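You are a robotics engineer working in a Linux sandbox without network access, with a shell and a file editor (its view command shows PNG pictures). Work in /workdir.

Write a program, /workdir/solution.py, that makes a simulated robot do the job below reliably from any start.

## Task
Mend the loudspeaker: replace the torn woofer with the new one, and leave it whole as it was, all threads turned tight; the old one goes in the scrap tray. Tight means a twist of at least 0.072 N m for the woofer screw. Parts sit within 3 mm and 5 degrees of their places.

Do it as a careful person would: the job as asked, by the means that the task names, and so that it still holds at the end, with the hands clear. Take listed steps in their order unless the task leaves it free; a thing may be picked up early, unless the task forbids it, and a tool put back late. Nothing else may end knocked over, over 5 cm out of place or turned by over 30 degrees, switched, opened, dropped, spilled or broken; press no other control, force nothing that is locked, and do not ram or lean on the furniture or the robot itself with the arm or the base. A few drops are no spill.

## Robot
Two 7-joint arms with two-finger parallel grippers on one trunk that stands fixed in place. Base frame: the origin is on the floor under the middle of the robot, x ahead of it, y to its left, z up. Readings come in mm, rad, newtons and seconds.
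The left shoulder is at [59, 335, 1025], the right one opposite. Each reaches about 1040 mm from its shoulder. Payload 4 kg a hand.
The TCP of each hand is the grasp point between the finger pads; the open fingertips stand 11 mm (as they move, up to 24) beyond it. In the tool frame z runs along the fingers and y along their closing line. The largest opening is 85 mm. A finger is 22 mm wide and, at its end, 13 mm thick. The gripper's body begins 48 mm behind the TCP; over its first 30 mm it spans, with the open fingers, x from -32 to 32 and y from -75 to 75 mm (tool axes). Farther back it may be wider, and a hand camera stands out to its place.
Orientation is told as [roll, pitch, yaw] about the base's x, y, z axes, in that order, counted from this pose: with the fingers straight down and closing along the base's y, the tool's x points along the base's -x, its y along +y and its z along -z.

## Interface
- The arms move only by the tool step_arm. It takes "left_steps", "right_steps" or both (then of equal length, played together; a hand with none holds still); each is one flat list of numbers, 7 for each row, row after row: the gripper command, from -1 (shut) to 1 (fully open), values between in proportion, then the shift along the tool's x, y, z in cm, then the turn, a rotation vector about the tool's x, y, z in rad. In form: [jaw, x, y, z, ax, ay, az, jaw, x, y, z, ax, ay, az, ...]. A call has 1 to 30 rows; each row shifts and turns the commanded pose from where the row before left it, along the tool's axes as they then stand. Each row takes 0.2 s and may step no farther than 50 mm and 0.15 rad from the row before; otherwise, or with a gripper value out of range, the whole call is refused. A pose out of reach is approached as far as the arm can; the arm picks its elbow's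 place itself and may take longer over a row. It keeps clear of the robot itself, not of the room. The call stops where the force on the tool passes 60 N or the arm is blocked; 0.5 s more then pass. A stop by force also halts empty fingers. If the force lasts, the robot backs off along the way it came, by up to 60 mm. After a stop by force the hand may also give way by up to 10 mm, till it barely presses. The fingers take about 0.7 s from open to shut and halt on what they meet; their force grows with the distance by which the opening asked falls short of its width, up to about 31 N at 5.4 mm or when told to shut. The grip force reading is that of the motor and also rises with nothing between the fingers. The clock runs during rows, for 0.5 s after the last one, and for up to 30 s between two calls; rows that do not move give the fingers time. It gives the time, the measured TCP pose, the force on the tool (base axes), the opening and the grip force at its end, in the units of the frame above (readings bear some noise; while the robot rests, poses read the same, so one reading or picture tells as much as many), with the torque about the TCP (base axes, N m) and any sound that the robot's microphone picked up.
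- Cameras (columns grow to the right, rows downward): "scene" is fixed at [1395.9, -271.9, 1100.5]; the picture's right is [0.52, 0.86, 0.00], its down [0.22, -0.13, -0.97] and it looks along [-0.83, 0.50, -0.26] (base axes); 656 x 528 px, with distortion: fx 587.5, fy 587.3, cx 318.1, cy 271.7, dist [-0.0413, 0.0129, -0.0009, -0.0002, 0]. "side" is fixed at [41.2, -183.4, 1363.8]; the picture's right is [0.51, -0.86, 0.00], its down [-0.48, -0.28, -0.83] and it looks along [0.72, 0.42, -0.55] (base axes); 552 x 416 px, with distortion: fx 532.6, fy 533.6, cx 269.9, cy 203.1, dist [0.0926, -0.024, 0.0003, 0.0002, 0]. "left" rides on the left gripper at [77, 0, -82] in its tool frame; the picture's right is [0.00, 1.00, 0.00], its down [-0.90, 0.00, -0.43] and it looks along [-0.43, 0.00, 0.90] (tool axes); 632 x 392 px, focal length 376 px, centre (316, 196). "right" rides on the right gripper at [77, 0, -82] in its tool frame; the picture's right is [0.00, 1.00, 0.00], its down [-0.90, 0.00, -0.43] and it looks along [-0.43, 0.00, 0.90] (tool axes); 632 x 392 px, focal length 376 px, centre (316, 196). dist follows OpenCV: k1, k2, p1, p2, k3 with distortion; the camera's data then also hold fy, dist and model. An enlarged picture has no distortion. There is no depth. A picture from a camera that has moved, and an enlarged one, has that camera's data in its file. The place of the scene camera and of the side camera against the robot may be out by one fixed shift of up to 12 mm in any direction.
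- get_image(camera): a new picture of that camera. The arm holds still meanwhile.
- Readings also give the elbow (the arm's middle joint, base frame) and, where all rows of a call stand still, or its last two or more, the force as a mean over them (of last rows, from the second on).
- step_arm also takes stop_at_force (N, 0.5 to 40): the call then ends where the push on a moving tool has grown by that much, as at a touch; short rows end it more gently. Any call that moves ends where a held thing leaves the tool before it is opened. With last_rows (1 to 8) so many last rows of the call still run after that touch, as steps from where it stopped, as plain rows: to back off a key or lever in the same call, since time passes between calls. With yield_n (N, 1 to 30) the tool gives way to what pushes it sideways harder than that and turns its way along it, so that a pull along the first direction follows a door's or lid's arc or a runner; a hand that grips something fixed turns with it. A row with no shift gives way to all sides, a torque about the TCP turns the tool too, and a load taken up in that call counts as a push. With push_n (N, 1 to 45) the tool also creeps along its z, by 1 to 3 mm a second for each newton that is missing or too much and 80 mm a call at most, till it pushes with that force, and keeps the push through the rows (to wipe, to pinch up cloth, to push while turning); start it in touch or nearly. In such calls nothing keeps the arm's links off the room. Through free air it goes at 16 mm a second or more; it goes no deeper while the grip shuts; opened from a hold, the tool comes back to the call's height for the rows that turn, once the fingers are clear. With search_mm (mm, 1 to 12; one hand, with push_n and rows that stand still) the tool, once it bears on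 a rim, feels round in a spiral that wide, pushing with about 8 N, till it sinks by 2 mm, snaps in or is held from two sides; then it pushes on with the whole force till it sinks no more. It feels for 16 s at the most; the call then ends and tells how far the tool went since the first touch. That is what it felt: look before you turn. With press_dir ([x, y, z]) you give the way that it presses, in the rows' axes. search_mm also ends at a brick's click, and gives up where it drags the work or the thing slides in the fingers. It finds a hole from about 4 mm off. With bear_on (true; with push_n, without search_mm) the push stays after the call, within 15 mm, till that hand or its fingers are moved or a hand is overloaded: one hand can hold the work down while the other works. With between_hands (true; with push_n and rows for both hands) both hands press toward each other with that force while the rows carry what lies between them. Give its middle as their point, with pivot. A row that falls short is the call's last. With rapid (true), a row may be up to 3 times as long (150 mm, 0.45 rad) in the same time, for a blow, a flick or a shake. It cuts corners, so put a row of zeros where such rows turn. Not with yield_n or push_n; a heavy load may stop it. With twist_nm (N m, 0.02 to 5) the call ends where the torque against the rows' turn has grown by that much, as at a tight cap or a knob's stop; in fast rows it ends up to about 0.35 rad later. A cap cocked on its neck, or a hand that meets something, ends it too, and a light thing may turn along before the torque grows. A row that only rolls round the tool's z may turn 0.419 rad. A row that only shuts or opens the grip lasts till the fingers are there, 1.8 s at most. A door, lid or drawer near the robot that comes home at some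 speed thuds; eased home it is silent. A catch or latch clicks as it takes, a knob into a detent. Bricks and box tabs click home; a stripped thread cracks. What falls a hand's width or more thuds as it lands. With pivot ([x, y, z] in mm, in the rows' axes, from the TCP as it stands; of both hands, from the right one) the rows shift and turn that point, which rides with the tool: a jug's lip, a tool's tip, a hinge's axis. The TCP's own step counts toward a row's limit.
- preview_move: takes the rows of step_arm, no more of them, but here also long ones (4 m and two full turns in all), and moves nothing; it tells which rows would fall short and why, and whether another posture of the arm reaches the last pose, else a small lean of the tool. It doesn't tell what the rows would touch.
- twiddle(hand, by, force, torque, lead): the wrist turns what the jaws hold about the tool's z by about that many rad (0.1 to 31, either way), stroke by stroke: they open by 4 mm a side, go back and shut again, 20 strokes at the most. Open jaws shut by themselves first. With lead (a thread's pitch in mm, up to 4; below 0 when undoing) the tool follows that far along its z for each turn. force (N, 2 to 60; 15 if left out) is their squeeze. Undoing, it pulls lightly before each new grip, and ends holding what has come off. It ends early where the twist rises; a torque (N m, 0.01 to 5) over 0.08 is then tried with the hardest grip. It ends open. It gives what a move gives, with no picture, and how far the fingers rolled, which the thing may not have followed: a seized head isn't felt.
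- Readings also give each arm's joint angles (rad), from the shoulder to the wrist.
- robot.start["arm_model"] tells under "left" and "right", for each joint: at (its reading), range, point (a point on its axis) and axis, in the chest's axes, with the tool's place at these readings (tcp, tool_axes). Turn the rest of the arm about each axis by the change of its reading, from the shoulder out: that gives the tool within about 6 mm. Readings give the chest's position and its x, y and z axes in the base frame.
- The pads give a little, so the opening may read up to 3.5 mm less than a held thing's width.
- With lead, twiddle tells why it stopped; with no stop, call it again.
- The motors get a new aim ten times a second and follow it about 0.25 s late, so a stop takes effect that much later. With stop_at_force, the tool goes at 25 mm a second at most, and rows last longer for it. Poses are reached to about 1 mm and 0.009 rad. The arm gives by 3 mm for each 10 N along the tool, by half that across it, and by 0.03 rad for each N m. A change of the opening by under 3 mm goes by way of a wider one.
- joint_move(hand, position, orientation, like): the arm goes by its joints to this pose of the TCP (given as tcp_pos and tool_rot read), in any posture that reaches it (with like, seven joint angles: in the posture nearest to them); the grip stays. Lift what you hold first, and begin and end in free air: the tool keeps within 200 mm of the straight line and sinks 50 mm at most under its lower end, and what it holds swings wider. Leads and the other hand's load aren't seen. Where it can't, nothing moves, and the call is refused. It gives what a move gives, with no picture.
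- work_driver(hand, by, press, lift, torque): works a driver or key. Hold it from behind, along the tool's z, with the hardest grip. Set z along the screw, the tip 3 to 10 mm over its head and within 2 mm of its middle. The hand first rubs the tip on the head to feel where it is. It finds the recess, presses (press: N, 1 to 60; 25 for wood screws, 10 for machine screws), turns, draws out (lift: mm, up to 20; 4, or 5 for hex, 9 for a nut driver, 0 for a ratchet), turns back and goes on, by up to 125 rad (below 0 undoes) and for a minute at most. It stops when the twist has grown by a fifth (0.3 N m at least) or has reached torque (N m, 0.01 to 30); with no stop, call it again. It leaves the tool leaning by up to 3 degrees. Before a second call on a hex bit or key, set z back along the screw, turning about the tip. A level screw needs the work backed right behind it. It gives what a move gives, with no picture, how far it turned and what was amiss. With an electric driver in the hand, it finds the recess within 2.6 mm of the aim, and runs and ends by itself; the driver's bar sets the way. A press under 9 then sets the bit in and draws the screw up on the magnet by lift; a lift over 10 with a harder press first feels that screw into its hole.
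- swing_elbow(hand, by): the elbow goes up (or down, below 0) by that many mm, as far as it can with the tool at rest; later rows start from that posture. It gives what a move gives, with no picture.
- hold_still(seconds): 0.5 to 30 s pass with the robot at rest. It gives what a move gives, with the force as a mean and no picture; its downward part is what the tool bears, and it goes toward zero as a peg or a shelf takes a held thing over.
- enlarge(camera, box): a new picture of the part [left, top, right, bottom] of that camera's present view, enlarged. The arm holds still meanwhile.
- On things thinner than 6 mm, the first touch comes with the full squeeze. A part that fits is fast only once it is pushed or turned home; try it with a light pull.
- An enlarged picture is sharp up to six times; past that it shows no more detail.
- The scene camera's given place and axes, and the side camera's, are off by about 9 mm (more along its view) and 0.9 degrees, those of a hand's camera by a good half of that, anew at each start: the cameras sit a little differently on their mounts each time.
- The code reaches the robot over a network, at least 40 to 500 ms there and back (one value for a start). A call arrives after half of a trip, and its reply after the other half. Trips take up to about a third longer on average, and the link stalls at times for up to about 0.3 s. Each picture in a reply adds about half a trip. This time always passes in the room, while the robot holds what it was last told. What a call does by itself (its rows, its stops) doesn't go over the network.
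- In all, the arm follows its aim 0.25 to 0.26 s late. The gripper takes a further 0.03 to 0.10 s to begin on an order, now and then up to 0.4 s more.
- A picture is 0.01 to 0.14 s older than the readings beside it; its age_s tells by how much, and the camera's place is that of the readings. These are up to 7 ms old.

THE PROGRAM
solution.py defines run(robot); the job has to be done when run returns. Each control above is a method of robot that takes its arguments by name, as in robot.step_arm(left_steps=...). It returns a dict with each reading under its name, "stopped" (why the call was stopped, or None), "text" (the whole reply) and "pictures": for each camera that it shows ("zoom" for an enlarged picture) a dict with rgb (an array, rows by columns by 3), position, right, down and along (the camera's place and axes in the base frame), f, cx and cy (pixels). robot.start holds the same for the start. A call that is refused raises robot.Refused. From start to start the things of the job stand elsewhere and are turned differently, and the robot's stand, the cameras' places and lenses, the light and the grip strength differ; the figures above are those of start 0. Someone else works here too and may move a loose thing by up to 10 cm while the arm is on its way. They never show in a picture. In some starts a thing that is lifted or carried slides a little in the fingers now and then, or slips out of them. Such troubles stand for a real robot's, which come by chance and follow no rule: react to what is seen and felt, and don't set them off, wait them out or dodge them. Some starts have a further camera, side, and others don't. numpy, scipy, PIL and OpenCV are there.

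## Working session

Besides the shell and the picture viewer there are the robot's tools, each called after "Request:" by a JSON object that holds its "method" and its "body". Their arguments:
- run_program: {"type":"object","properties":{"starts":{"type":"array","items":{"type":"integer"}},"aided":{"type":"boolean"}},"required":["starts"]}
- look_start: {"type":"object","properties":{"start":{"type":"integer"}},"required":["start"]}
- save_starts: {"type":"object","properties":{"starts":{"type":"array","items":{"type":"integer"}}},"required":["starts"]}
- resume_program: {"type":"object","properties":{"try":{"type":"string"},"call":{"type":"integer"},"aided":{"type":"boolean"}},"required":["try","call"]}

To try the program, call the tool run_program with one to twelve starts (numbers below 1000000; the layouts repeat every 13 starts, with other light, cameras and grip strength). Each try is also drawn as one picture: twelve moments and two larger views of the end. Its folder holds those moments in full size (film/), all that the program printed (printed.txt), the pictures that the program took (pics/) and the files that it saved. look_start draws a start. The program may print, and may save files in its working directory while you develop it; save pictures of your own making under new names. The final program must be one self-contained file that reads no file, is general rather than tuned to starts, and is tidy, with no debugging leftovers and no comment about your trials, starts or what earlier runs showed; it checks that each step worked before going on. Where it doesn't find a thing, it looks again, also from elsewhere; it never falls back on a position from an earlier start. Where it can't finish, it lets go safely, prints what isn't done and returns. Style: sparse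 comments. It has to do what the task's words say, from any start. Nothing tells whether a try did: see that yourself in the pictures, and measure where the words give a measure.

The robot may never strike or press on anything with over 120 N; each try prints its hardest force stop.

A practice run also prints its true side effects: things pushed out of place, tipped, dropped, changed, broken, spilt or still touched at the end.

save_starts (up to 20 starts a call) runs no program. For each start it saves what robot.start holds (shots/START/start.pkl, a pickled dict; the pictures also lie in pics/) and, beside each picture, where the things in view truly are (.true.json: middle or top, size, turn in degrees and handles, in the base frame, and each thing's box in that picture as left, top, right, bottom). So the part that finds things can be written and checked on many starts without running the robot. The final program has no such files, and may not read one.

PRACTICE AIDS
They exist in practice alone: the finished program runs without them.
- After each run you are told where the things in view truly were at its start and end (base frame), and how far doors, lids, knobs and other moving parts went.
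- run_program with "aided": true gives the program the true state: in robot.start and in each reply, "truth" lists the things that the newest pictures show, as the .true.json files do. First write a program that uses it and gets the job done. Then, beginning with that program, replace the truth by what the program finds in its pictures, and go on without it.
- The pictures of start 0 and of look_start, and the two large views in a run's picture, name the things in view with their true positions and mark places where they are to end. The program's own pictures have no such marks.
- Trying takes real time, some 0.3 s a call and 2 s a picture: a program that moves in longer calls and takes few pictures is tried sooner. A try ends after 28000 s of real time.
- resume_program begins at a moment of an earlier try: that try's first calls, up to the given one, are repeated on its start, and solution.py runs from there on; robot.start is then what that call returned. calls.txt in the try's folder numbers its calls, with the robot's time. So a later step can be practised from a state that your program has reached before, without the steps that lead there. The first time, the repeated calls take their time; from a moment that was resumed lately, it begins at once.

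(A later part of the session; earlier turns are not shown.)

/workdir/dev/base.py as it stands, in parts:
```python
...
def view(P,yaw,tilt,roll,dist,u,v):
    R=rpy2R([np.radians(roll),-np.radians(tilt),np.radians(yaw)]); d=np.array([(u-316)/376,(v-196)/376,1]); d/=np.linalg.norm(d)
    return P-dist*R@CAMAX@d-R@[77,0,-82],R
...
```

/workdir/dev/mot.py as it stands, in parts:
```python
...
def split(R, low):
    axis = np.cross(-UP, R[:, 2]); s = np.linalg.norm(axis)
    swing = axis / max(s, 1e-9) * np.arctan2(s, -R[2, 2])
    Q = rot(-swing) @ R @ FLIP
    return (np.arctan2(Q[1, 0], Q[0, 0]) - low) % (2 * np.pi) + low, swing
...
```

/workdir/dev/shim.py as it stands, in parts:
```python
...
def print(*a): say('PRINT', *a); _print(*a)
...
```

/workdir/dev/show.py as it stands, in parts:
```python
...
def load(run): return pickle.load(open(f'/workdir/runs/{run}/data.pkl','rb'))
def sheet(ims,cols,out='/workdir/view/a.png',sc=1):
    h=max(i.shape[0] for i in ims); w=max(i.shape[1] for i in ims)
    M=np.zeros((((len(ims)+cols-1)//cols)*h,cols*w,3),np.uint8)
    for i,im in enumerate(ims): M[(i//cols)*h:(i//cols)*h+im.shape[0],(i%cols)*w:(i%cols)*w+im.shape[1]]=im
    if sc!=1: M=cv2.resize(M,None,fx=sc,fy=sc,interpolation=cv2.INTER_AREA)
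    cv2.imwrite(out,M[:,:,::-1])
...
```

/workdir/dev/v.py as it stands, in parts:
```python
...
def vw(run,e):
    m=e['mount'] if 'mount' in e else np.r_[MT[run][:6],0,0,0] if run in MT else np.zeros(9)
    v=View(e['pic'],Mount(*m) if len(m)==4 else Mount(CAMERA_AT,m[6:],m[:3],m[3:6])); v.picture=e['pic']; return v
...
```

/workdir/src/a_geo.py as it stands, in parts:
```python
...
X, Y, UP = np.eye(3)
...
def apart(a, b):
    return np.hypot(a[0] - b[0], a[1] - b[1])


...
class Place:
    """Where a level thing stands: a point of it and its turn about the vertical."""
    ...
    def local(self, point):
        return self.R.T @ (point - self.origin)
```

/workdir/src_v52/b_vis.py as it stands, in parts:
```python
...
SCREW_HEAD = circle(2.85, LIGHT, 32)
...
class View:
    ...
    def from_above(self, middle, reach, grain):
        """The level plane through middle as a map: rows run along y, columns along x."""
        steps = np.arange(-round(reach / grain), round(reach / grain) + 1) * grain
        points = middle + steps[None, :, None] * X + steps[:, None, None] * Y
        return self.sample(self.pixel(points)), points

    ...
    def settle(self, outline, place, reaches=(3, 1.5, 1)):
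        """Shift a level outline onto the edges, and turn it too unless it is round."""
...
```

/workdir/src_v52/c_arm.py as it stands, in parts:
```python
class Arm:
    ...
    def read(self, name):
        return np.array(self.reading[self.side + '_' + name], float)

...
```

```bash
cd /workdir; cat dev/x13.py; echo ------; cat dev/y4.py; echo ------; cat dev/y5.py; echo -----; cat dev/ls.sh; echo -----; cat dev/v.py; echo ----; cat dev/shim.py; ls runs | tail -15
```

```text
# practice only: let screws fall on their way and recover them
def _thread(j, r, near, reach):
    t = min(_S, key=lambda t: apart(t['centre'], near if r is None else r.origin)) if _S else None
    say('# thread', j.cabinet.local(near)[:2], r and (j.cabinet.local(r.origin)[:2], round(r.yaw / DEG), round(r.support, 2)), 'true', t and (j.cabinet.local(np.array(t['centre'])), t['tilt']))
_wrap(Job, 'see_thread', _thread)
def _free(v, r, o, *a):
    if o is SCREW and 'take_lying_screw' in _stack(): say('#    screw', _JOB[0].cabinet.local(r[0]), r[1][:, 2], '%.2f' % r[2])
_wrap(View, 'settle_free', _free)
def _run(robot):
    j = Job(robot); j.find_bearings(); j.undo_screws(); j.put_back_driver()
    rng = np.random.default_rng(int(abs(robot.start['left_tcp_pos'][0] * 1000 + robot.start['right_tcp_pos'][1] * 10)))
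    try:
        for corner in PARKING:
            _DROP['screw'] = [rng.uniform(2, 110)]; say('#PLAN', corner, _DROP)
            j.park_screw(corner)
        print('parked')
    except Trouble as e: print('stopped', e)
    j.let_go()
------
exec(open('/workdir/dev/v.py').read())
import re
from multiprocessing import Pool
def score(view,head,reach,mode):
    rgb, points = view.from_above(head, reach + 4, 0.15)
    g = rgb.mean(2) if mode==0 else rgb[...,2] if mode==1 else rgb.mean(2)-2*np.maximum(0,rgb[...,0]-1.3*rgb[...,2])
    grey = cv2.GaussianBlur(np.nan_to_num(g), (0, 0), 1.5)
    radius = 0.15 * np.hypot(*np.mgrid[-24:25, -24:25])
    rim = cv2.erode(grey, np.uint8(abs(radius - 3.25) < 0.15))
    recess = cv2.filter2D(grey, -1, (radius < 2.3) / np.sum(radius < 2.3))
    score = (rim - recess) / (abs(rim) + abs(recess) + 20) * (np.linalg.norm(points - head, axis=2) < reach)
    found = view.settle(SCREW_HEAD, Place(points.reshape(-1, 3)[score.argmax()], 0), (0.3, 0.2))
    return found.origin, score.max(), found.support
def one(run):
    out=[]
    for e in load(run):
        if not e['tag'].endswith('see_head') or 'cabinet' not in e: continue
        v=vw('',e); c=Place(*e['cabinet']); wide=e['tag'].endswith('take_stray_screw/see_head')
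        S=[t for t in e['truth'] or [] if t['name']=='woofer screw']
        ray=v.axes@np.r_[(np.array([316,196])-v.centre)/v.f,1]
        at=lambda z: v.eye+ray*(z-v.eye[2])/ray[2]
        tops=[np.array(t['centre'])+8*UP for t in S if t['tilt']<5]
        near=[p for p in tops if apart(p,at(p[2]))<(36 if wide else 7)]
        z=near[0][2] if near else c.origin[2]+(15 if wide or c.local(at(c.origin[2]+12))[1]>60 else 10)
        R=[score(v,at(z),36 if wide else 12,m) for m in (0,1,2)]
        out.append((run,e['n'],wide,bool(near),[(any(apart(o,p)<2.5 for p in tops),s,u) for o,s,u in R],e['truth'] is not None))
    return out
runs=[r.split('/')[-2] for r in sorted(glob.glob('/workdir/runs/05[34]_*/data.pkl')+glob.glob('/workdir/runs/04[0-4]_*/data.pkl'))]
with Pool(8) as p: O=[o for o in sum(p.map(one,runs),[]) if o[5]]
pickle.dump(O,open('/tmp/O.pkl','wb'))
for m in (0,1,2):
    pos=np.sort([o[4][m][1]+.3*o[4][m][2] for o in O if o[4][m][0]]); neg=np.sort([o[4][m][1]+.3*o[4][m][2] for o in O if not o[4][m][0]])
    print(m,len(pos),'pos',pos[:14],'\n ',len(neg),'neg',neg[::-1][:40],'missed',sum(o[3] and not o[4][m][0] for o in O))
------
exec(open('/workdir/dev/v.py').read())
from multiprocessing import Pool
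D=pickle.load(open('/tmp/ly.pkl','rb'))
for s in (320,321,323):
    for e in load('054_start%d'%s):
        if e['tag'].endswith('see_thread'):
            v=vw('',e)
            for t in e['truth']:
                if t['name']=='woofer screw' and 60<t['tilt']<100 and (abs(v.pixel(np.array(t['centre']))-[316,196])<[260,140]).all(): D.append((t,e))
def thread(view, middle, reach,ST,BL):
    rgb, points = view.from_above(middle, reach + 8, 0.2)
    ripple, best = rgb.mean(2), []
    ripple = np.nan_to_num(ripple - cv2.blur(ripple, (5, 5)))
    ripple /= cv2.GaussianBlur(abs(ripple), (0, 0), 2) + 0.1
    for yaw in np.arange(0, 180, 10) * DEG:
        phase = 2 * np.pi / 0.8 * points @ heading(yaw)
        power = np.hypot(*(cv2.GaussianBlur(ripple * wave(phase), (0, 0), 5) for wave in (np.sin, np.cos)))
        step = np.int32(np.round(ST * heading(yaw)[1::-1]))
        score = np.min([np.roll(power, k * step, (0, 1)) for k in (-1, 0, 1)], 0)
        if BL: score=cv2.GaussianBlur(score,(0,0),BL)
        score=score[40:-40, 40:-40]
        best.append((score.max(), yaw, points[40:-40, 40:-40].reshape(-1, 3)[score.argmax()]))
    return max(best, key=lambda b: b[0])
def f(a):
    pos=[];neg=[];err=[]
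    for t,e in D:
        c=Place(*e['cabinet']); v=vw('',e); p=level(t['centre'],c.origin[2]+5)
        s,yaw,o=thread(v,p,9,*a)
        if t['yaw']==-42: continue
        if 60<t['tilt']<100: pos.append(s); err.append(abs((o-p)@rot(yaw*UP))[:2])
        else: neg.append(s)
    err=np.sort(err,0)
    return '%s %d pos %s neg %s ax %s sd %.2f lat %s'%(a,len(pos),np.sort(pos).round(2)[[0,1,2,10]],np.sort(neg).round(2)[-3:],err[[0,1,3,14,-4,-2,-1],0].round(1),err[:,0].std(),err[[14,-3,-2,-1],1].round(1))
with Pool(8) as p: print(*p.map(f,[(15,0),(17,0),(19,0),(21,0),(15,4),(17,4),(19,4),(15,7)]),sep='\n')
-----
#!/bin/bash
# ls.sh run : screw recovery events
awk '/#PLAN/{f=1} f' /workdir/runs/$1/log.txt | awk '/^#    screw/{s=$NF; if(s>b){b=s;l=$0}; next} {if(l){print l; l=""; b=0}; print}' | grep -E "^#PLAN|^#DROP|^# thread|^# head|^#    screw|^# lean|PRINT|!!|grip_lying_screw l 4 |pick_screw l 4 \[" | sed -E 's/  +/ /g; s/\[ /[/g; s/ \]/]/g; s/stop_at_force/saf/; s/\x27//g; s/array//g; s/park_screw\/(recover_screw\/)?(take_stray_screw\/)?//; s/insert_screw\/(recover_screw\/)?(take_stray_screw\/)?//; s/take_lying_screw/TL/; s/shift_lying_screw/SL/; s/grip_lying_screw/GL/; s/ Tz [-0-9.]+//; s/ F \[[^]]*\]//; s/, /,/g' | cut -c1-${2:-130}
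-----
import sys,pickle,glob,time; sys.path.insert(0,'/workdir/dev')
from show import load,sheet
for f in sorted(glob.glob('/workdir/src/[a-c]_*.py')): exec(open(f).read())
np.set_printoptions(suppress=True,precision=2,linewidth=200)
R16=['016_start%d'%i for i in (13,14,15,16,17,18,19,20,21,22,24)]
def tr(e,name):
    for t in e['truth'] or []:
        if t['name']==name: return t
def toolpose(e,side='left'):
    r=e['read']; return np.array(r[side+'_tcp_pos']),Rotation.from_euler('xyz',r[side+'_tool_rot']).as_matrix()@FLIP
def tags(L,*t): return [e for e in L if e['tag'] in t]
def flat(v,place,reach,grain):
    s=np.arange(-round(reach/grain),round(reach/grain)+1)*grain
    P=place.origin+s[None,:,None]*place.R[:,0]+s[::-1,None,None]*place.R[:,1]
    return np.uint8(np.nan_to_num(v.sample(v.pixel(P))))
def draw(v,outline,origin,R,col=(0,255,0),im=None,k=1):
    if im is None: im=cv2.resize(np.array(v.picture['rgb']),None,fx=k,fy=k,interpolation=cv2.INTER_CUBIC)
    for p in v.pixel(origin+outline[:,:3]@R.T):
        q=(p+0.5)*k-0.5
        if abs(q).max()<5000: cv2.circle(im,(int(round(q[0]*8)),int(round(q[1]*8))),6,col,-1,cv2.LINE_AA,3)
    return im
MT=pickle.load(open('/workdir/dev/mounts.pkl','rb'))
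def vw(run,e):
    m=e['mount'] if 'mount' in e else np.r_[MT[run][:6],0,0,0] if run in MT else np.zeros(9)
    v=View(e['pic'],Mount(*m) if len(m)==4 else Mount(CAMERA_AT,m[6:],m[:3],m[3:6])); v.picture=e['pic']; return v
def tplace(e,name,z):
    t=tr(e,name); return Place(level(t.get('centre',t.get('top')),z),t['yaw']*DEG)
def grid(im,reach,grain,step):
    im=im.copy(); n=round(reach/grain)
    for s in np.arange(-(reach//step)*step,reach+1e-6,step):
        k=int(round(s/grain))+n
        im[k,::6]=(0,255,0); im[::6,k]=(0,255,0)
    return im
def dpose(e):
    s=tr(e,'electric cross screwdriver shaft'); d=tr(e,'electric cross screwdriver')
    if not s or not d: return None
    tip=np.array(s['pivot']); z=np.array(d['centre'])-tip; z/=np.linalg.norm(z); x=heading(d['yaw']*DEG); x-=z*(x@z); x/=np.linalg.norm(x)
    return tip,np.array([x,np.cross(z,x),z]).T
def moved(o,d): o=o.copy(); o[:,:3]+=d; return o

def load(run):
    out=[]
    with open(f'/workdir/runs/{run}/data.pkl','rb') as f:
        while True:
            try: e=pickle.load(f)
            except EOFError: break
            if isinstance(e,list): return e
            e['pic']['rgb']=cv2.imdecode(e['pic']['rgb'],1); out.append(e)
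    return out
----


# ---------------------------------------------------------------- debug shim
import sys, pickle, time, traceback
np.set_printoptions(suppress=True, precision=2, linewidth=220)
_T = {}; _S = []; _N = [0, 0.0]; _JOB = []
def say(*a):
    with open('log.txt', 'a') as f: f.write(' '.join(str(v) for v in a) + '\n')
def _stack():
    f = sys._getframe(1); names = []
    while f:
        n = f.f_code.co_name
        if hasattr(Job, n) and not n.startswith('_') and n not in ('mend', 'picture', 'enlarged', 'travel', 'find_bearings', 'drive_screws', 'undo_screws', 'take_out_screws', 'put_in_screws', 'tighten_screws', 'put_back_driver'): names.append(n)
        f = f.f_back
    return '/'.join(names[::-1])
def _learn(rep):
    sc = [t for t in rep.get('truth') or [] if t['name'] == 'woofer screw']
    if 'truth' in rep: _S[:] = sc
    for t in rep.get('truth') or []:
        o = _T.get(t['name']); j = _JOB[0] if _JOB else None
        if o and 'centre' in t and t['name'] in ('spare loudspeaker', 'tool block', 'scrap tray', 'cross screwdriver', 'leaflet', 'screw stand', 'new woofer', 'torn woofer', 'electric cross screwdriver') and 'centre' in o:
            d = np.array(t['centre']) - o['centre']; held = j and j.hand.holding and j.hand.holding in t['name'] and t['name'] != 'cross screwdriver'
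            if (np.linalg.norm(d) > 1.5 or abs(t['tilt'] - o['tilt']) > 2) and not held and 'woofer' + 'x' not in t['name']: say('#MOVED', t['name'], t['centre'], d, t['yaw'], 'tilt', t['tilt'], 'since', o['n'])
        _T[t['name']] = dict(t, n=_N[0])
_DROP = {}; _PATH = [0.0]
def _inject(s, name, kw):
    """practice only: open the fingers by themselves after a set path with a thing in the hand"""
    j = _JOB[0] if _JOB else None
    if not j or name != 'step_arm' or 'left_steps' not in kw: return kw
    what = j.hand.holding
    if not what or not _DROP.get(what) or len(kw) > 1: return kw
    rows = np.reshape(kw['left_steps'], (-1, 7)).copy(); path = np.cumsum(10 * np.linalg.norm(rows[:, 1:4], axis=1))
    if path[-1] < _DROP[what][0]:
        _DROP[what][0] -= path[-1]; return kw
    k = int(np.argmax(path >= _DROP[what].pop(0)))
    rows = rows[:k + 2]; rows[k:, 0] = (s.last['left_width'] + 14) / 42.5 - 1
    rows = np.vstack([rows[:25], [[rows[-1, 0], 0, 0, 0, 0, 0, 0]], [[-1, 0, 0, 0, 0, 0, 0]] * 4])
    if k > 23: rows[23:26, 0] = (s.last['left_width'] + 14) / 42.5 - 1
    say('#DROP', what, 'row', k)
    return dict(left_steps=[float(v) for v in rows.ravel()])
class Spy:
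    def __init__(s, robot): s.r = robot; s.start = robot.start; s.Refused = robot.Refused; s.last = robot.start; _learn(robot.start)
    def __getattr__(s, name):
        def call(**kw):
            kw = _inject(s, name, kw)
            rep = getattr(s.r, name)(**kw); _N[0] += 1; _learn(rep); tag = _stack()
            if 'left_tcp_pos' in rep:
                s.last = rep; _N[1] = rep['clock']; side = 'right' if 'right_steps' in kw else kw.get('hand', 'left')
                m = [l[:150] for l in rep['text'].split('\n') if l and not l.startswith(('left_', 'right_', 'chest', 'clock', 'truth')) and 'allow a turn' not in l]
                m = ['TOUCH' if 'changed by as much' in l else 'TWIST ' + l[:18] if 'torque grew' in l else l for l in m]
                o = {k: v for k, v in kw.items() if not k.endswith('_steps') and k != 'press_dir'}
                say(' ', _N[0], '%.0f' % rep['clock'], tag, side[0], len(kw.get(side + '_steps', [])) // 7, o or '', np.array(rep[side + '_tcp_pos']), 'F', np.array(rep[side + '_force']), 'Tz', rep[side + '_torque'][2], 'w', rep[side + '_width'], 'j %.2f %.2f' % tuple(rep[side + '_joint angles'][3::3]), '!! ' + str(m) if m else '')
            else:
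                j = _JOB[0]; pic = list(rep['pictures'].values())[0]; pic = dict(pic, rgb=cv2.imencode('.png', pic['rgb'])[1])
                with open('data.pkl', 'ab') as f:
                    pickle.dump(dict(n=_N[0], tag=tag, kind=name, pic=pic, truth=rep.get('truth'), mount=tuple(j.mount), table=j.table, cabinet=j.cabinet and (j.cabinet.origin, j.cabinet.yaw), read={k: v for k, v in s.last.items() if k.startswith(('left_', 'right_'))}), f)
                say(' ', _N[0], name, tag)
            return rep
        return call
def _wrap(cls, name, after):
    inner = getattr(cls, name)
    def outer(s, *a, **k):
        r = inner(s, *a, **k)
        try: after(s, r, *a, **k)
        except Exception as e: say('shim', name, repr(e))
        return r
    setattr(cls, name, outer)
def _name(o): return next((k for k, v in globals().items() if v is o), '?')
def _cab(j, r, *a, **k):
    t = _T.get('spare loudspeaker')
    if not t: return say('# cabinet', j.cabinet.origin, '%.2f' % (j.cabinet.yaw / DEG), 'sup %.2f' % j.cabinet.support)
    t = _T['spare loudspeaker']; c = Place(level(t['centre'], 870), t['yaw'] * DEG).at(0, -40)
    say('# cabinet', j.cabinet.origin, '%.2f' % (j.cabinet.yaw / DEG), 'sup %.2f' % j.cabinet.support, 'err', j.cabinet.origin - c, t['yaw'], 'screws', [((j.cabinet.R.T @ (s['centre'] - j.cabinet.origin)).round(1).tolist(), s['tilt']) for s in _S])
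def _drv(j, r, view):
    t = _T.get('electric cross screwdriver shaft'); tip = view.in_room(j.tip, j.driver_axes)[0]
    say('# driver', j.tip, j.driver_axes[:, 2], 'err', tip - t['pivot'] if t and t['n'] == _N[0] else None)
def _wfr(j, r, view, held):
    o, R = view.in_room(*r)
    if not _T: return say('# woofer', r[0], 'moved', r[0] - held[0], 'tilt', R[:2, 2] / DEG)
    t = min((_T[n] for n in ('new woofer', 'torn woofer') if n in _T), key=lambda t: np.linalg.norm(t['centre'] - o))
    say('# woofer', r[0], 'moved', r[0] - held[0], 'tilt', R[:2, 2] / DEG, 'err', o - t['centre'] - 18 * UP, t['tilt'], 'yaw %.1f' % (np.arctan2(R[1, 0], R[0, 0]) / DEG), t['yaw'])
def _press(a, r, *x, **k):
    j = _JOB[0]; tip = a.at(j.tip); c = j.cabinet; q = c.R.T @ (tip - c.origin); q[:2] -= 39 * np.sign(q[:2]); say('#    tip', q)
def _put(a, r, point, target, *x, **k): say('#    put miss', a.at(point) - target)
_wrap(Job, 'measure_driver', _drv); _wrap(Arm, 'press', _press); _wrap(Job, 'find_cabinet', _cab); _wrap(Job, 'measure_woofer', _wfr); _wrap(Arm, 'put', _put)
_wrap(Job, 'calibrate', lambda j, r: say('# mount', j.mount.seat, j.mount.bias, j.mount.shift, j.mount.turn * 1e3, 'table %.2f' % j.table))
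_wrap(Job, 'feed', lambda j, r, point, goal, *a: say('# feed', r, j.hand.at(point) - goal))
_wrap(View, 'search', lambda v, r, o, *a: say('# search', _name(o), r.origin, '%.1f' % (r.yaw / DEG), 'sup %.2f' % r.support))
_wrap(View, 'settle', lambda v, r, o, *a: say('#    settle', _name(o), r.origin, '%.1f' % (r.yaw / DEG), 'sup %.2f' % r.support) if sys._getframe(2).f_code.co_name != 'search' else None)
_wrap(View, 'settle_free', lambda v, r, o, *a: say('#    free', _name(o), r[0], 'sup %.2f' % r[2]) if o is not SCREW else None)
def _head(j, r, head, *a):
    t = min(_S, key=lambda t: np.linalg.norm(t['centre'] - head)) if _S else None
    say('# head', None if r is None else (r - head)[:2], 'true', t and (t['centre'] - head + 8 * UP, t['tilt'], t['yaw']))
_wrap(Job, 'see_head', _head)
def _lean(j, r, grip):
    t = min(_S, key=lambda t: np.linalg.norm(t['centre'] - grip)) if _S else None
    say('# lean', r / DEG, 'true', t and (t['centre'] - grip + 5.5 * UP, t['tilt']))
_wrap(Job, 'screw_lean', _lean)
_wrap(Job, '__init__', lambda j, r, *a: _JOB.insert(0, j))
_run = run
_print = print
def print(*a): say('PRINT', *a); _print(*a)
def run(robot):
    try: _run(Spy(robot))
    except Exception: say(traceback.format_exc()); raise
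052_start155
052_start156
052_start157
053_start312
053_start313
053_start314
053_start315
053_start316
053_start317
053_start318
053_start319
054_start320
054_start321
054_start322
054_start323
```

```bash
cd /workdir; diff src_v52/d_job.py src/d_job.py | grep '^<' ; diff src_v52/a_geo.py src/a_geo.py; nproc; free -g | head -2; df -h /workdir | tail -1
```

```text
<         self.green_side, self.was_inward, self.parked = 1, None, []
<     def park_screw(self, corner):
<         """Stand the undone screw on the cabinet, beside the tweeter; gives the spot of its top."""
<         tip, spot, R = self.carry_screw(self.pick_screw((*corner, LOOSE_HEAD)), PARKING[corner])
<         return self.cabinet.local(head)
<     def insert_screw(self, spot, corner):
<         for _ in range(3):
<             tip, goal, R = self.carry_screw(self.pick_screw(spot), (*corner, LOOSE_HEAD - SCREW_LENGTH))
<             if not self.feed(tip, goal, R, 9, 1.5, 1.5):
<                 raise Trouble('a screw did not go into its hole')
<             spot = (*corner, LOOSE_HEAD + 3)
<         self.parked = [self.park_screw(corner) for corner in PARKING]
<             self.insert_screw(self.parked.pop(), corner)
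17c17,18
< FINGERTIPS, WRIST, REACH = np.array([0.0, 0.0, 22.0]), np.array([0.0, 0.0, -309.0]), 726
---
> FINGERTIPS, FINGER_CORNER = np.array([0.0, 0.0, 22.0]), np.array([-11.0, 0.0, 22.0])
> WRIST, REACH = np.array([0.0, 0.0, -309.0]), 726
23c24
< DRIVER_LENGTH, DRIVER_GRIP, BAR_HEIGHT, SCREW_LENGTH, SCREW_GRIP = 220.25, 197, 102, 16, 13.5
---
> DRIVER_LENGTH, DRIVER_GRIP, BAR_HEIGHT, SCREW_LENGTH, SCREW_GRIP, PITCH = 220.25, 197, 102, 16, 13.5, 0.8
2
               total        used        free      shared  buff/cache   available
Mem:               3           0           3           0           0           3
/dev/vda        252G  9.5G   72G  12% /
```

```bash
cd /workdir; ls -la /tmp/O.pkl /tmp/ly.pkl; cat dev/show.py | head -30; python - <<'E'
import pickle,numpy as np
O=pickle.load(open('/tmp/O.pkl','rb'))
print(len(O))
for m in (0,2):
    neg=sorted([(round(o[4][m][1]+.3*o[4][m][2],2),round(o[4][m][1],2),round(o[4][m][2],2),o[0],o[1],o[2],o[3]) for o in O if not o[4][m][0]],reverse=True)
    print(m,len(neg)); print(*neg[:24],sep='\n')
    pos=sorted([(round(o[4][m][1]+.3*o[4][m][2],2),round(o[4][m][1],2),round(o[4][m][2],2),o[0],o[1],o[2],o[3]) for o in O if o[4][m][0]])
    print('pos',len(pos)); print(*pos[:6],sep='\n')
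E
```

```text
-rw-r--r-- 1 agent agent    50009 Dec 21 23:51 /tmp/O.pkl
-rw-r--r-- 1 agent agent 23918431 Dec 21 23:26 /tmp/ly.pkl
import pickle,sys,cv2,numpy as np
def load(run): return pickle.load(open(f'/workdir/runs/{run}/data.pkl','rb'))
def sheet(ims,cols,out='/workdir/view/a.png',sc=1):
    h=max(i.shape[0] for i in ims); w=max(i.shape[1] for i in ims)
    M=np.zeros((((len(ims)+cols-1)//cols)*h,cols*w,3),np.uint8)
    for i,im in enumerate(ims): M[(i//cols)*h:(i//cols)*h+im.shape[0],(i%cols)*w:(i%cols)*w+im.shape[1]]=im
    if sc!=1: M=cv2.resize(M,None,fx=sc,fy=sc,interpolation=cv2.INTER_AREA)
    cv2.imwrite(out,M[:,:,::-1])
if __name__=='__main__':
    ims=[]
    for run in sys.argv[1].split(','):
        L=load(run)
        for tag in sys.argv[2].split(','):
            ims+= [e['pic']['rgb'] for e in L if e['tag']==tag][:1]
    sheet(ims,int(sys.argv[3]),sc=float(sys.argv[4]) if len(sys.argv)>4 else 1)
387
0 51
(np.float64(0.63), np.float32(0.36), np.float64(0.91), '054_start323', 159, False, False)
(np.float64(0.63), np.float32(0.33), np.float64(1.0), '053_start315', 163, False, False)
(np.float64(0.62), np.float32(0.34), np.float64(0.91), '054_start323', 139, False, False)
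(np.float64(0.62), np.float32(0.32), np.float64(1.0), '053_start315', 153, False, False)
(np.float64(0.61), np.float32(0.33), np.float64(0.94), '054_start323', 126, False, False)
(np.float64(0.61), np.float32(0.33), np.float64(0.91), '054_start323', 149, False, False)
(np.float64(0.61), np.float32(0.32), np.float64(0.94), '054_start322', 164, False, False)
(np.float64(0.58), np.float32(0.31), np.float64(0.91), '054_start322', 153, False, False)
(np.float64(0.57), np.float32(0.31), np.float64(0.88), '054_start323', 120, False, False)
(np.float64(0.56), np.float32(0.26), np.float64(1.0), '053_start315', 143, False, False)
(np.float64(0.52), np.float32(0.28), np.float64(0.78), '054_start323', 116, False, False)
(np.float64(0.44), np.float32(0.19), np.float64(0.84), '054_start322', 140, False, False)
(np.float64(0.43), np.float32(0.21), np.float64(0.72), '043_start210', 142, False, False)
(np.float64(0.42), np.float32(0.2), np.float64(0.75), '043_start209', 142, False, False)
(np.float64(0.36), np.float32(0.11), np.float64(0.84), '054_start321', 295, True, False)
(np.float64(0.36), np.float32(0.11), np.float64(0.81), '054_start321', 312, True, False)
(np.float64(0.35), np.float32(0.11), np.float64(0.81), '054_start321', 278, True, False)
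(np.float64(0.35), np.float32(0.09), np.float64(0.84), '054_start321', 261, True, False)
(np.float64(0.33), np.float32(0.09), np.float64(0.81), '054_start322', 127, False, False)
(np.float64(0.31), np.float32(0.06), np.float64(0.84), '054_start323', 112, True, True)
(np.float64(0.27), np.float32(0.07), np.float64(0.66), '054_start320', 111, False, False)
(np.float64(0.26), np.float32(0.14), np.float64(0.38), '053_start314', 139, False, False)
(np.float64(0.25), np.float32(0.05), np.float64(0.66), '054_start320', 115, False, False)
(np.float64(0.25), np.float32(0.05), np.float64(0.66), '053_start315', 133, False, False)
pos 336
(np.float64(0.34), np.float32(0.13), np.float64(0.72), '040_start201', 355, False, True)
(np.float64(0.35), np.float32(0.09), np.float64(0.88), '043_start211', 126, False, True)
(np.float64(0.36), np.float32(0.12), np.float64(0.78), '040_start205', 130, False, True)
(np.float64(0.36), np.float32(0.13), np.float64(0.75), '040_start204', 103, False, True)
(np.float64(0.38), np.float32(0.12), np.float64(0.88), '043_start208', 104, False, True)
(np.float64(0.38), np.float32(0.13), np.float64(0.84), '054_start321', 125, False, True)
2 50
(np.float64(0.69), np.float32(0.41), np.float64(0.94), '054_start322', 164, False, False)
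(np.float64(0.67), np.float32(0.37), np.float64(1.0), '053_start315', 163, False, False)
(np.float64(0.67), np.float32(0.37), np.float64(1.0), '053_start315', 153, False, False)
(np.float64(0.66), np.float32(0.39), np.float64(0.91), '054_start323', 159, False, False)
(np.float64(0.66), np.float32(0.38), np.float64(0.94), '054_start323', 126, False, False)
(np.float64(0.65), np.float32(0.38), np.float64(0.91), '054_start323', 139, False, False)
(np.float64(0.64), np.float32(0.37), np.float64(0.91), '054_start323', 149, False, False)
(np.float64(0.64), np.float32(0.37), np.float64(0.91), '054_start322', 153, False, False)
(np.float64(0.62), np.float32(0.35), np.float64(0.88), '054_start323', 120, False, False)
(np.float64(0.61), np.float32(0.31), np.float64(1.0), '053_start315', 143, False, False)
(np.float64(0.57), np.float32(0.34), np.float64(0.75), '054_start323', 116, False, False)
(np.float64(0.55), np.float32(0.3), np.float64(0.84), '054_start322', 140, False, False)
(np.float64(0.44), np.float32(0.23), np.float64(0.72), '043_start210', 142, False, False)
(np.float64(0.42), np.float32(0.2), np.float64(0.75), '043_start209', 142, False, False)
(np.float64(0.35), np.float32(0.12), np.float64(0.75), '054_start322', 127, False, False)
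(np.float64(0.29), np.float32(0.1), np.float64(0.66), '053_start315', 133, False, False)
(np.float64(0.26), np.float32(0.14), np.float64(0.38), '053_start314', 139, False, False)
(np.float64(0.24), np.float32(0.11), np.float64(0.41), '053_start314', 131, False, False)
(np.float64(0.2), np.float32(0.11), np.float64(0.28), '053_start314', 135, False, False)
(np.float64(0.19), np.float32(0.06), np.float64(0.44), '054_start320', 207, False, False)
(np.float64(0.19), np.float32(0.01), np.float64(0.62), '054_start320', 115, False, False)
(np.float64(0.18), np.float32(0.06), np.float64(0.41), '054_start320', 211, False, False)
(np.float64(0.17), np.float32(0.11), np.float64(0.19), '053_start314', 127, False, False)
(np.float64(0.17), np.float32(0.02), np.float64(0.5), '040_start205', 392, False, False)
pos 337
(np.float64(0.31), np.float32(0.04), np.float64(0.91), '054_start323', 112, True, True)
(np.float64(0.34), np.float32(0.13), np.float64(0.72), '040_start201', 355, False, True)
(np.float64(0.35), np.float32(0.09), np.float64(0.88), '043_start211', 126, False, True)
(np.float64(0.36), np.float32(0.12), np.float64(0.78), '040_start205', 130, False, True)
(np.float64(0.36), np.float32(0.13), np.float64(0.75), '040_start204', 103, False, True)
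(np.float64(0.38), np.float32(0.12), np.float64(0.88), '043_start208', 104, False, True)
```

```bash
cd /workdir; python - <<'E'
exec(open('/workdir/dev/v.py').read())
ims=[]
for run,n in [('054_start323',159),('053_start315',163),('054_start322',164),('054_start323',116),('054_start322',140),('043_start210',142),('054_start321',295),('054_start322',127),('054_start323',112),('054_start320',111),('053_start314',139),('053_start315',133)]:
    e=[e for e in load(run) if e['n']==n][0]
    im=cv2.resize(np.array(e['pic']['rgb']),(390,390)) if e['pic']['rgb'].shape[0]==e['pic']['rgb'].shape[1] else cv2.resize(np.array(e['pic']['rgb']),(390,242))
    cv2.putText(im,f'{run[4:]} {n}',(4,14),0,0.5,(255,255,0),1); ims.append(im)
sheet(ims,4)
E
```

```text
(no output)
```

View /workdir/view/a.png

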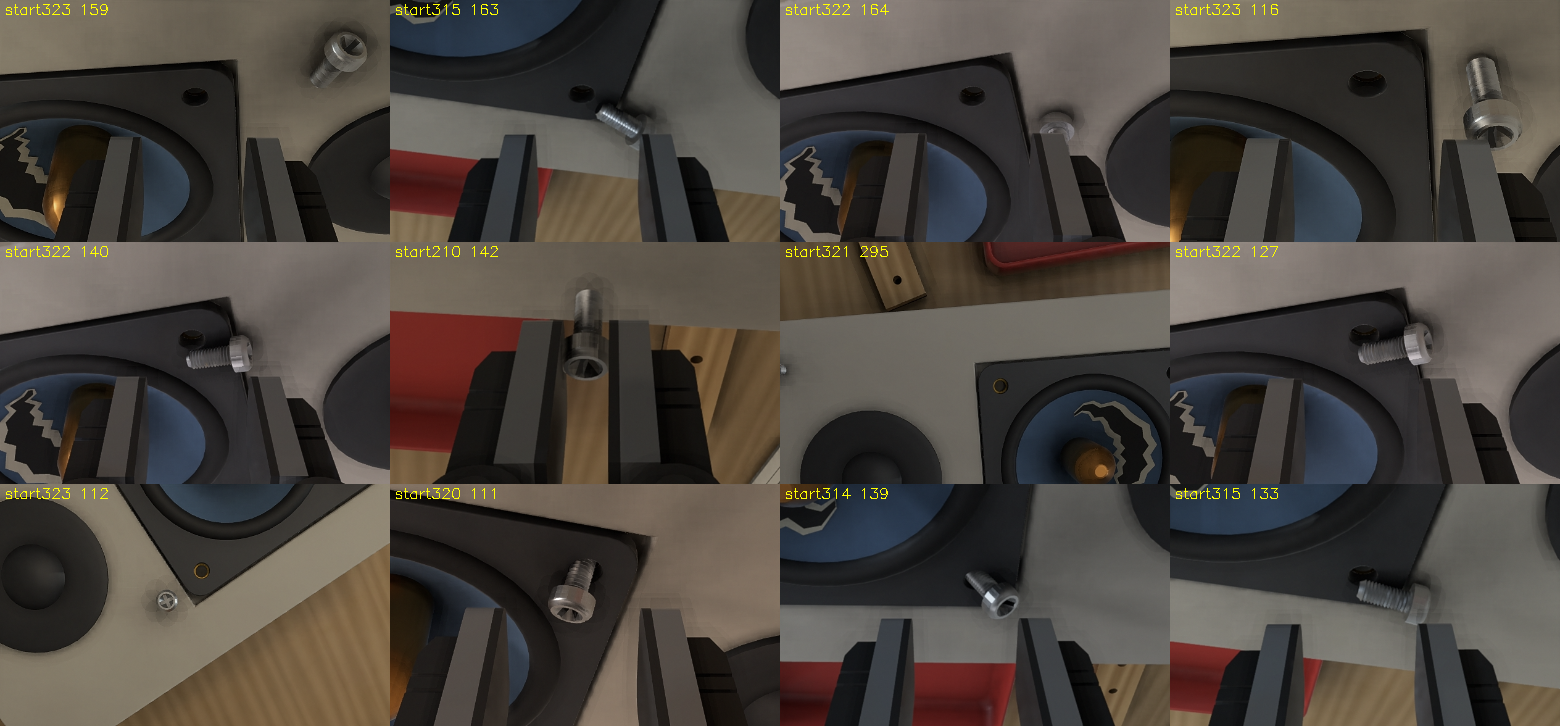

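```bash
cd /workdir; cat > dev/y6.py <<'E'
exec(open('/workdir/dev/v.py').read())
from multiprocessing import Pool
import os
def collect(run):
    out=[]
    for e in load(run):
        if not e['tag'].endswith('see_head') or 'cabinet' not in e or e['truth'] is None: continue
        v=vw('',e); c=Place(*e['cabinet']); wide=e['tag'].endswith('take_stray_screw/see_head')
        S=[t for t in e['truth'] or [] if t['name']=='woofer screw']
        ray=v.axes@np.r_[(np.array([316,196])-v.centre)/v.f,1]
        at=lambda z: v.eye+ray*(z-v.eye[2])/ray[2]
        tops=[np.array(t['centre'])+8*UP for t in S if t['tilt']<5]
        near=[p for p in tops if apart(p,at(p[2]))<(36 if wide else 7)]
        z=near[0][2] if near else c.origin[2]+(15 if wide or c.local(at(c.origin[2]+12))[1]>60 else 10)
        e=dict(e,pic=dict(e['pic'],rgb=cv2.imencode('.png',e['pic']['rgb'])[1]))
        out.append((run,e,at(z),wide,bool(near),tops))
    return out
runs=[r.split('/')[-2] for r in sorted(glob.glob('/workdir/runs/05[34]_*/data.pkl')+glob.glob('/workdir/runs/04[0-4]_*/data.pkl'))]
O=sum(map(collect,runs),[])
pickle.dump(O,open('/tmp/H.pkl','wb')); print(len(O))
E
python dev/y6.py; ls -la /tmp/H.pkl
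cat > dev/y7.py <<'E'
exec(open('/workdir/dev/v.py').read())
from multiprocessing import Pool
H=pickle.load(open('/tmp/H.pkl','rb'))
def score(view,head,reach,mode):
    rgb, points = view.from_above(head, reach + 4, 0.15)
    g = rgb.mean(2)-2*np.maximum(0,rgb[...,0]-1.3*rgb[...,2]) if mode&1 else rgb.mean(2)
    grey = cv2.GaussianBlur(np.nan_to_num(g), (0, 0), 1.5)
    radius = 0.15 * np.hypot(*np.mgrid[-24:25, -24:25])
    rim = cv2.erode(grey, np.uint8(abs(radius - 3.25) < 0.15))
    recess = cv2.filter2D(grey, -1, (radius < 2.3) / np.sum(radius < 2.3))
    top=np.percentile(view.rgb.mean(2),90)
    score = (rim - recess) / (abs(rim) + abs(recess) + 20) * (np.linalg.norm(points - head, axis=2) < reach)
    if mode&2: score*=rim>0.6*top
    found = view.settle(SCREW_HEAD, Place(points.reshape(-1, 3)[score.argmax()], 0), (0.3, 0.2))
    return found.origin, score.max(), found.support, rim.ravel()[score.argmax()]/top
def one(h):
    run,e,p,wide,near,tops=h
    e=dict(e,pic=dict(e['pic'],rgb=cv2.imdecode(e['pic']['rgb'],1)))
    v=vw('',e)
    R=[score(v,p,36 if wide else 12,m) for m in (0,1,2,3)]
    return run[4:],e['n'],wide,near,[(any(apart(o,p)<2.5 for p in tops),float(s),float(u),float(b)) for o,s,u,b in R]
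with Pool(2) as p: O=p.map(one,H)
pickle.dump(O,open('/tmp/O.pkl','wb'))
for m in range(4):
    f=lambda o:(round(o[4][m][1]+.3*o[4][m][2],2),round(o[4][m][3],2))
    pos=sorted(f(o) for o in O if o[4][m][0]); neg=sorted((f(o) for o in O if not o[4][m][0]),reverse=True)
    print(m,len(pos),'pos',pos[:6],'dimmest',sorted(p[1] for p in pos)[:12],'\n ',len(neg),'neg',neg[:24],'missed',sum(o[3] and not o[4][m][0] for o in O))
E
python dev/y7.py
```

```text
387
-rw-r--r-- 1 agent agent 102637850 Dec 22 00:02 /tmp/H.pkl
0 336 pos [(0.34, 0.41), (0.35, 0.72), (0.36, 0.37), (0.36, 0.44), (0.38, 0.47), (0.38, 0.82)] dimmest [0.34, 0.35, 0.37, 0.37, 0.37, 0.38, 0.38, 0.38, 0.38, 0.38, 0.39, 0.4] 
  51 neg [(0.63, 0.23), (0.63, 0.22), (0.62, 0.23), (0.62, 0.22), (0.61, 0.26), (0.61, 0.23), (0.61, 0.22), (0.58, 0.25), (0.57, 0.25), (0.56, 0.18), (0.52, 0.26), (0.44, 0.17), (0.43, 0.4), (0.42, 0.36), (0.36, 0.3), (0.36, 0.3), (0.35, 0.31), (0.35, 0.3), (0.33, 0.15), (0.31, 0.32), (0.27, 0.69), (0.26, 0.65), (0.25, 0.65), (0.25, 0.13)] missed 1
1 337 pos [(0.31, 0.82), (0.34, 0.41), (0.35, 0.72), (0.36, 0.37), (0.36, 0.44), (0.38, 0.82)] dimmest [0.34, 0.34, 0.34, 0.35, 0.37, 0.37, 0.37, 0.37, 0.38, 0.38, 0.38, 0.38] 
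  50 neg [(0.69, 0.25), (0.67, 0.23), (0.67, 0.22), (0.66, 0.21), (0.66, 0.21), (0.65, 0.22), (0.64, 0.25), (0.64, 0.22), (0.62, 0.23), (0.61, 0.18), (0.57, 0.25), (0.55, 0.17), (0.44, 0.4), (0.42, 0.36), (0.35, 0.13), (0.29, 0.13), (0.26, 0.65), (0.24, 0.59), (0.2, 0.6), (0.19, 0.57), (0.19, 0.29), (0.18, 0.29), (0.17, 0.58), (0.17, 0.22)] missed 0
2 279 pos [(0.31, 0.82), (0.35, 0.72), (0.38, 0.82), (0.38, 0.83), (0.39, 0.81), (0.39, 0.85)] dimmest [0.61, 0.61, 0.61, 0.62, 0.63, 0.66, 0.68, 0.69, 0.71, 0.71, 0.71, 0.72] 
  108 neg [(0.27, 0.69), (0.26, 0.65), (0.25, 0.65), (0.2, 0.6), (0.1, 0.77), (0.07, 0.09), (0.06, 0.61), (0.05, 0.37), (0.04, 0.35), (0.04, 0.34), (0.04, 0.13), (0.04, 0.12), (0.04, 0.1), (0.04, 0.1), (0.03, 0.33), (0.03, 0.33), (0.03, 0.29), (0.03, 0.12), (0.02, 0.93), (0.02, 0.55), (0.02, 0.38), (0.02, 0.38), (0.02, 0.3), (0.02, 0.3)] missed 58
3 279 pos [(0.31, 0.82), (0.35, 0.72), (0.38, 0.82), (0.38, 0.83), (0.39, 0.81), (0.39, 0.85)] dimmest [0.61, 0.61, 0.61, 0.62, 0.63, 0.66, 0.68, 0.68, 0.68, 0.69, 0.69, 0.7] 
  108 neg [(0.26, 0.65), (0.2, 0.6), (0.07, 0.09), (0.05, 0.37), (0.04, 0.35), (0.04, 0.34), (0.04, 0.13), (0.04, 0.12), (0.04, 0.1), (0.04, 0.08), (0.03, 0.33), (0.03, 0.33), (0.03, 0.29), (0.03, 0.12), (0.02, 0.93), (0.02, 0.55), (0.02, 0.38), (0.02, 0.33), (0.02, 0.3), (0.02, 0.3), (0.02, 0.29), (0.02, 0.26), (0.02, 0.21), (0.02, 0.21)] missed 58
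```

```bash
cd /workdir; python - <<'E'
s=open('dev/y7.py').read()
s=s.replace("    if mode&2: score*=rim>0.6*top\n","    ring=np.float32(abs(radius - 3.25) < 0.4); shine=cv2.filter2D(grey,-1,ring/ring.sum())\n    if mode&2: score*=shine>0.45*top\n").replace("rim.ravel()[score.argmax()]/top","shine.ravel()[score.argmax()]/top")
open('dev/y7.py','w').write(s)
E
python dev/y7.py
```

```text
0 336 pos [(0.34, 0.6), (0.35, 0.79), (0.36, 0.58), (0.36, 0.6), (0.38, 0.63), (0.38, 0.87)] dimmest [0.46, 0.46, 0.48, 0.48, 0.5, 0.51, 0.52, 0.53, 0.53, 0.53, 0.55, 0.55] 
  51 neg [(0.63, 0.28), (0.63, 0.27), (0.62, 0.28), (0.62, 0.28), (0.61, 0.31), (0.61, 0.29), (0.61, 0.28), (0.58, 0.31), (0.57, 0.31), (0.56, 0.27), (0.52, 0.33), (0.44, 0.26), (0.43, 0.66), (0.42, 0.64), (0.36, 0.39), (0.36, 0.38), (0.35, 0.4), (0.35, 0.4), (0.33, 0.29), (0.31, 0.43), (0.27, 0.88), (0.26, 0.88), (0.25, 0.88), (0.25, 0.3)] missed 1
1 337 pos [(0.31, 0.87), (0.34, 0.6), (0.35, 0.79), (0.36, 0.55), (0.36, 0.6), (0.38, 0.87)] dimmest [0.45, 0.46, 0.46, 0.48, 0.48, 0.5, 0.5, 0.51, 0.51, 0.51, 0.52, 0.52] 
  50 neg [(0.69, 0.31), (0.67, 0.28), (0.67, 0.27), (0.66, 0.29), (0.66, 0.28), (0.65, 0.28), (0.64, 0.3), (0.64, 0.28), (0.62, 0.31), (0.61, 0.27), (0.57, 0.32), (0.55, 0.26), (0.44, 0.65), (0.42, 0.63), (0.35, 0.28), (0.29, 0.3), (0.26, 0.88), (0.24, 0.89), (0.2, 0.87), (0.19, 0.88), (0.19, 0.48), (0.18, 0.5), (0.17, 0.87), (0.17, 0.42)] missed 0
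2 337 pos [(0.31, 0.87), (0.34, 0.6), (0.35, 0.79), (0.36, 0.58), (0.36, 0.6), (0.38, 0.63)] dimmest [0.46, 0.46, 0.48, 0.48, 0.5, 0.51, 0.52, 0.53, 0.53, 0.53, 0.55, 0.55] 
  50 neg [(0.43, 0.66), (0.42, 0.64), (0.27, 0.88), (0.26, 0.88), (0.25, 0.88), (0.24, 0.89), (0.2, 0.87), (0.17, 0.87), (0.15, 0.49), (0.15, 0.47), (0.15, 0.45), (0.14, 0.5), (0.12, 0.48), (0.12, 0.48), (0.12, 0.47), (0.12, 0.47), (0.12, 0.45), (0.11, 0.48), (0.11, 0.46), (0.1, 0.46), (0.09, 0.47), (0.08, 0.46), (0.07, 0.66), (0.07, 0.64)] missed 0
3 336 pos [(0.31, 0.87), (0.34, 0.6), (0.35, 0.79), (0.36, 0.55), (0.36, 0.6), (0.38, 0.87)] dimmest [0.46, 0.46, 0.48, 0.48, 0.5, 0.5, 0.51, 0.51, 0.51, 0.52, 0.52, 0.53] 
  51 neg [(0.44, 0.65), (0.42, 0.63), (0.26, 0.88), (0.24, 0.89), (0.2, 0.87), (0.19, 0.88), (0.19, 0.48), (0.18, 0.5), (0.17, 0.87), (0.15, 0.49), (0.15, 0.47), (0.15, 0.45), (0.12, 0.48), (0.12, 0.48), (0.12, 0.47), (0.12, 0.45), (0.11, 0.48), (0.11, 0.46), (0.1, 0.46), (0.09, 0.47), (0.08, 0.46), (0.07, 0.46), (0.07, 0.16), (0.05, 0.38)] missed 1
```

```bash
cd /workdir; python - <<'E'
s=open('dev/y7.py').read()
s=s.replace("g = rgb.mean(2)-2*np.maximum(0,rgb[...,0]-1.3*rgb[...,2]) if mode&1 else rgb.mean(2)","g = rgb[...,2] if mode==0 else rgb.min(2) if mode==1 else rgb.mean(2)-2*np.maximum(0,rgb[...,0]-1.3*rgb[...,2]) if mode==2 else rgb.mean(2)")
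s=s.replace("top=np.percentile(view.rgb.mean(2),90)","top=np.percentile(view.rgb[...,2] if mode==0 else view.rgb.min(2) if mode==1 else view.rgb.mean(2),90)")
s=s.replace("if mode&2: score*=shine>0.45*top","score*=shine>0.38*top").replace("neg[:24]","neg[:12]")
open('dev/y7.py','w').write(s)
E
python dev/y7.py
```

```text
0 337 pos [(0.3, 0.91), (0.33, 0.64), (0.35, 0.61), (0.36, 0.58), (0.36, 0.82), (0.38, 0.9)] dimmest [0.47, 0.47, 0.48, 0.5, 0.52, 0.54, 0.55, 0.55, 0.56, 0.56, 0.57, 0.57] 
  50 neg [(0.43, 0.69), (0.41, 0.66), (0.26, 0.92), (0.25, 0.93), (0.25, 0.92), (0.24, 0.93), (0.21, 0.92), (0.21, 0.9), (0.17, 0.49), (0.16, 0.51), (0.16, 0.5), (0.16, 0.43)] missed 0
1 337 pos [(0.3, 0.91), (0.34, 0.64), (0.35, 0.61), (0.36, 0.58), (0.36, 0.82), (0.38, 0.9)] dimmest [0.47, 0.47, 0.48, 0.49, 0.52, 0.54, 0.54, 0.55, 0.55, 0.56, 0.57, 0.57] 
  50 neg [(0.43, 0.69), (0.41, 0.66), (0.25, 0.93), (0.25, 0.92), (0.25, 0.91), (0.23, 0.89), (0.22, 0.89), (0.17, 0.87), (0.17, 0.43), (0.16, 0.5), (0.16, 0.48), (0.15, 0.51)] missed 0
2 337 pos [(0.31, 0.87), (0.34, 0.6), (0.35, 0.79), (0.36, 0.55), (0.36, 0.6), (0.38, 0.87)] dimmest [0.45, 0.46, 0.46, 0.48, 0.48, 0.5, 0.5, 0.51, 0.51, 0.51, 0.52, 0.52] 
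  50 neg [(0.44, 0.65), (0.42, 0.63), (0.26, 0.88), (0.24, 0.89), (0.2, 0.87), (0.19, 0.88), (0.19, 0.48), (0.18, 0.5), (0.17, 0.87), (0.17, 0.42), (0.15, 0.49), (0.15, 0.47)] missed 0
3 336 pos [(0.34, 0.6), (0.35, 0.79), (0.36, 0.58), (0.36, 0.6), (0.38, 0.63), (0.38, 0.87)] dimmest [0.46, 0.46, 0.48, 0.48, 0.5, 0.51, 0.52, 0.53, 0.53, 0.53, 0.55, 0.55] 
  51 neg [(0.43, 0.66), (0.42, 0.64), (0.37, 0.39), (0.36, 0.39), (0.35, 0.4), (0.35, 0.4), (0.31, 0.43), (0.27, 0.88), (0.26, 0.88), (0.25, 0.88), (0.24, 0.89), (0.2, 0.87)] missed 1
```

```bash
cd /workdir; cat > dev/y8.py <<'E'
exec(open('/workdir/dev/v.py').read())
from multiprocessing import Pool
def score(view,head,reach,mode):
    rgb, points = view.from_above(head, reach + 4, 0.15)
    g = rgb[...,2] if mode else rgb.mean(2)
    grey = cv2.GaussianBlur(np.nan_to_num(g), (0, 0), 1.5)
    radius = 0.15 * np.hypot(*np.mgrid[-24:25, -24:25])
    rim = cv2.erode(grey, np.uint8(abs(radius - 3.25) < 0.15))
    recess, shine = (cv2.filter2D(grey, -1, part / part.sum()) for part in (radius < 2.3, abs(radius - 3.25) < 0.4))
    top=np.percentile(view.rgb[...,2],[90,75])
    score = (rim - recess) / (abs(rim) + abs(recess) + 20) * (np.linalg.norm(points - head, axis=2) < reach)
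    found = view.settle(SCREW_HEAD, Place(points.reshape(-1, 3)[score.argmax()], 0), (0.3, 0.2))
    return found.origin, float(score.max()+.3*found.support), shine.ravel()[score.argmax()]/top
def one(run):
    out=[]
    for e in load(run):
        if not e['tag'].endswith('see_head') or 'cabinet' not in e: continue
        v=vw('',e); c=Place(*e['cabinet'])
        ray=v.axes@np.r_[(np.array([316,196])-v.centre)/v.f,1]
        at=lambda z: v.eye+ray*(z-v.eye[2])/ray[2]
        park=c.local(at(c.origin[2]+12))[1]>60
        p=at(c.origin[2]+(16 if park else 10))
        a,b=score(v,p,6,0),score(v,p,6,1)
        out.append((run,e['n'],park,a[1],b[1],float(apart(a[0],b[0])),*map(float,b[2])))
    return out
runs=[r.split('/')[-2] for r in sorted(glob.glob('/workdir/runs/04[59]_*/data.pkl')+glob.glob('/workdir/runs/052_*/data.pkl'))]
with Pool(2) as p: O=sum(p.map(one,runs),[])
print(len(O))
f=lambda o:(o[0],o[1],bool(o[2]),*np.round(o[3:],2).tolist())
for k in (4,6,7): print(k,*[f(o) for o in sorted(O,key=lambda o:o[k])[:7]],sep='\n')
print(*[f(o) for o in sorted(O,key=lambda o:-o[5])[:5]],sep='\n')
E
python dev/y8.py
```

```text
577
4
('049_start140', 279, True, 0.0, 0.0, 0.0, 0.91, 0.99)
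('049_start140', 283, True, 0.0, 0.0, 0.0, 0.94, 1.01)
('049_start140', 287, True, 0.0, 0.0, 0.0, 0.94, 1.02)
('049_start140', 291, True, 0.0, 0.0, 0.0, 0.95, 1.03)
('049_start140', 295, True, 0.0, 0.0, 0.0, 0.94, 1.03)
('049_start140', 299, True, 0.0, 0.0, 0.0, 0.95, 1.04)
('049_start145', 304, True, 0.33, 0.32, 0.0, 0.87, 0.95)
6
('052_start155', 121, True, 0.39, 0.39, 0.0, 0.66, 0.99)
('052_start155', 304, True, 0.4, 0.4, 0.0, 0.67, 1.01)
('049_start144', 123, True, 0.41, 0.41, 0.0, 0.68, 0.88)
('045_start131', 134, True, 0.47, 0.47, 0.0, 0.69, 0.96)
('049_start144', 251, True, 0.39, 0.4, 0.0, 0.7, 0.89)
('045_start131', 269, True, 0.48, 0.47, 0.0, 0.71, 0.97)
('052_start155', 283, True, 0.56, 0.56, 0.0, 0.72, 0.94)
7
('052_start155', 142, False, 0.45, 0.44, 0.02, 0.76, 0.82)
('052_start155', 279, False, 0.41, 0.4, 0.0, 0.78, 0.84)
('049_start144', 123, True, 0.41, 0.41, 0.0, 0.68, 0.88)
('052_start154', 145, False, 0.59, 0.59, 0.0, 0.81, 0.88)
('052_start154', 360, False, 0.61, 0.61, 0.0, 0.81, 0.89)
('049_start144', 251, True, 0.39, 0.4, 0.0, 0.7, 0.89)
('052_start149', 139, False, 0.46, 0.46, 0.0, 0.83, 0.89)
('049_start142', 270, False, 0.45, 0.51, 0.02, 0.92, 1.06)
('052_start155', 142, False, 0.45, 0.44, 0.02, 0.76, 0.82)
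('045_start131', 249, True, 0.48, 0.48, 0.01, 0.92, 0.98)
('045_start136', 237, True, 0.46, 0.46, 0.01, 1.02, 1.14)
('049_start141', 249, False, 0.43, 0.43, 0.01, 0.88, 0.94)
```

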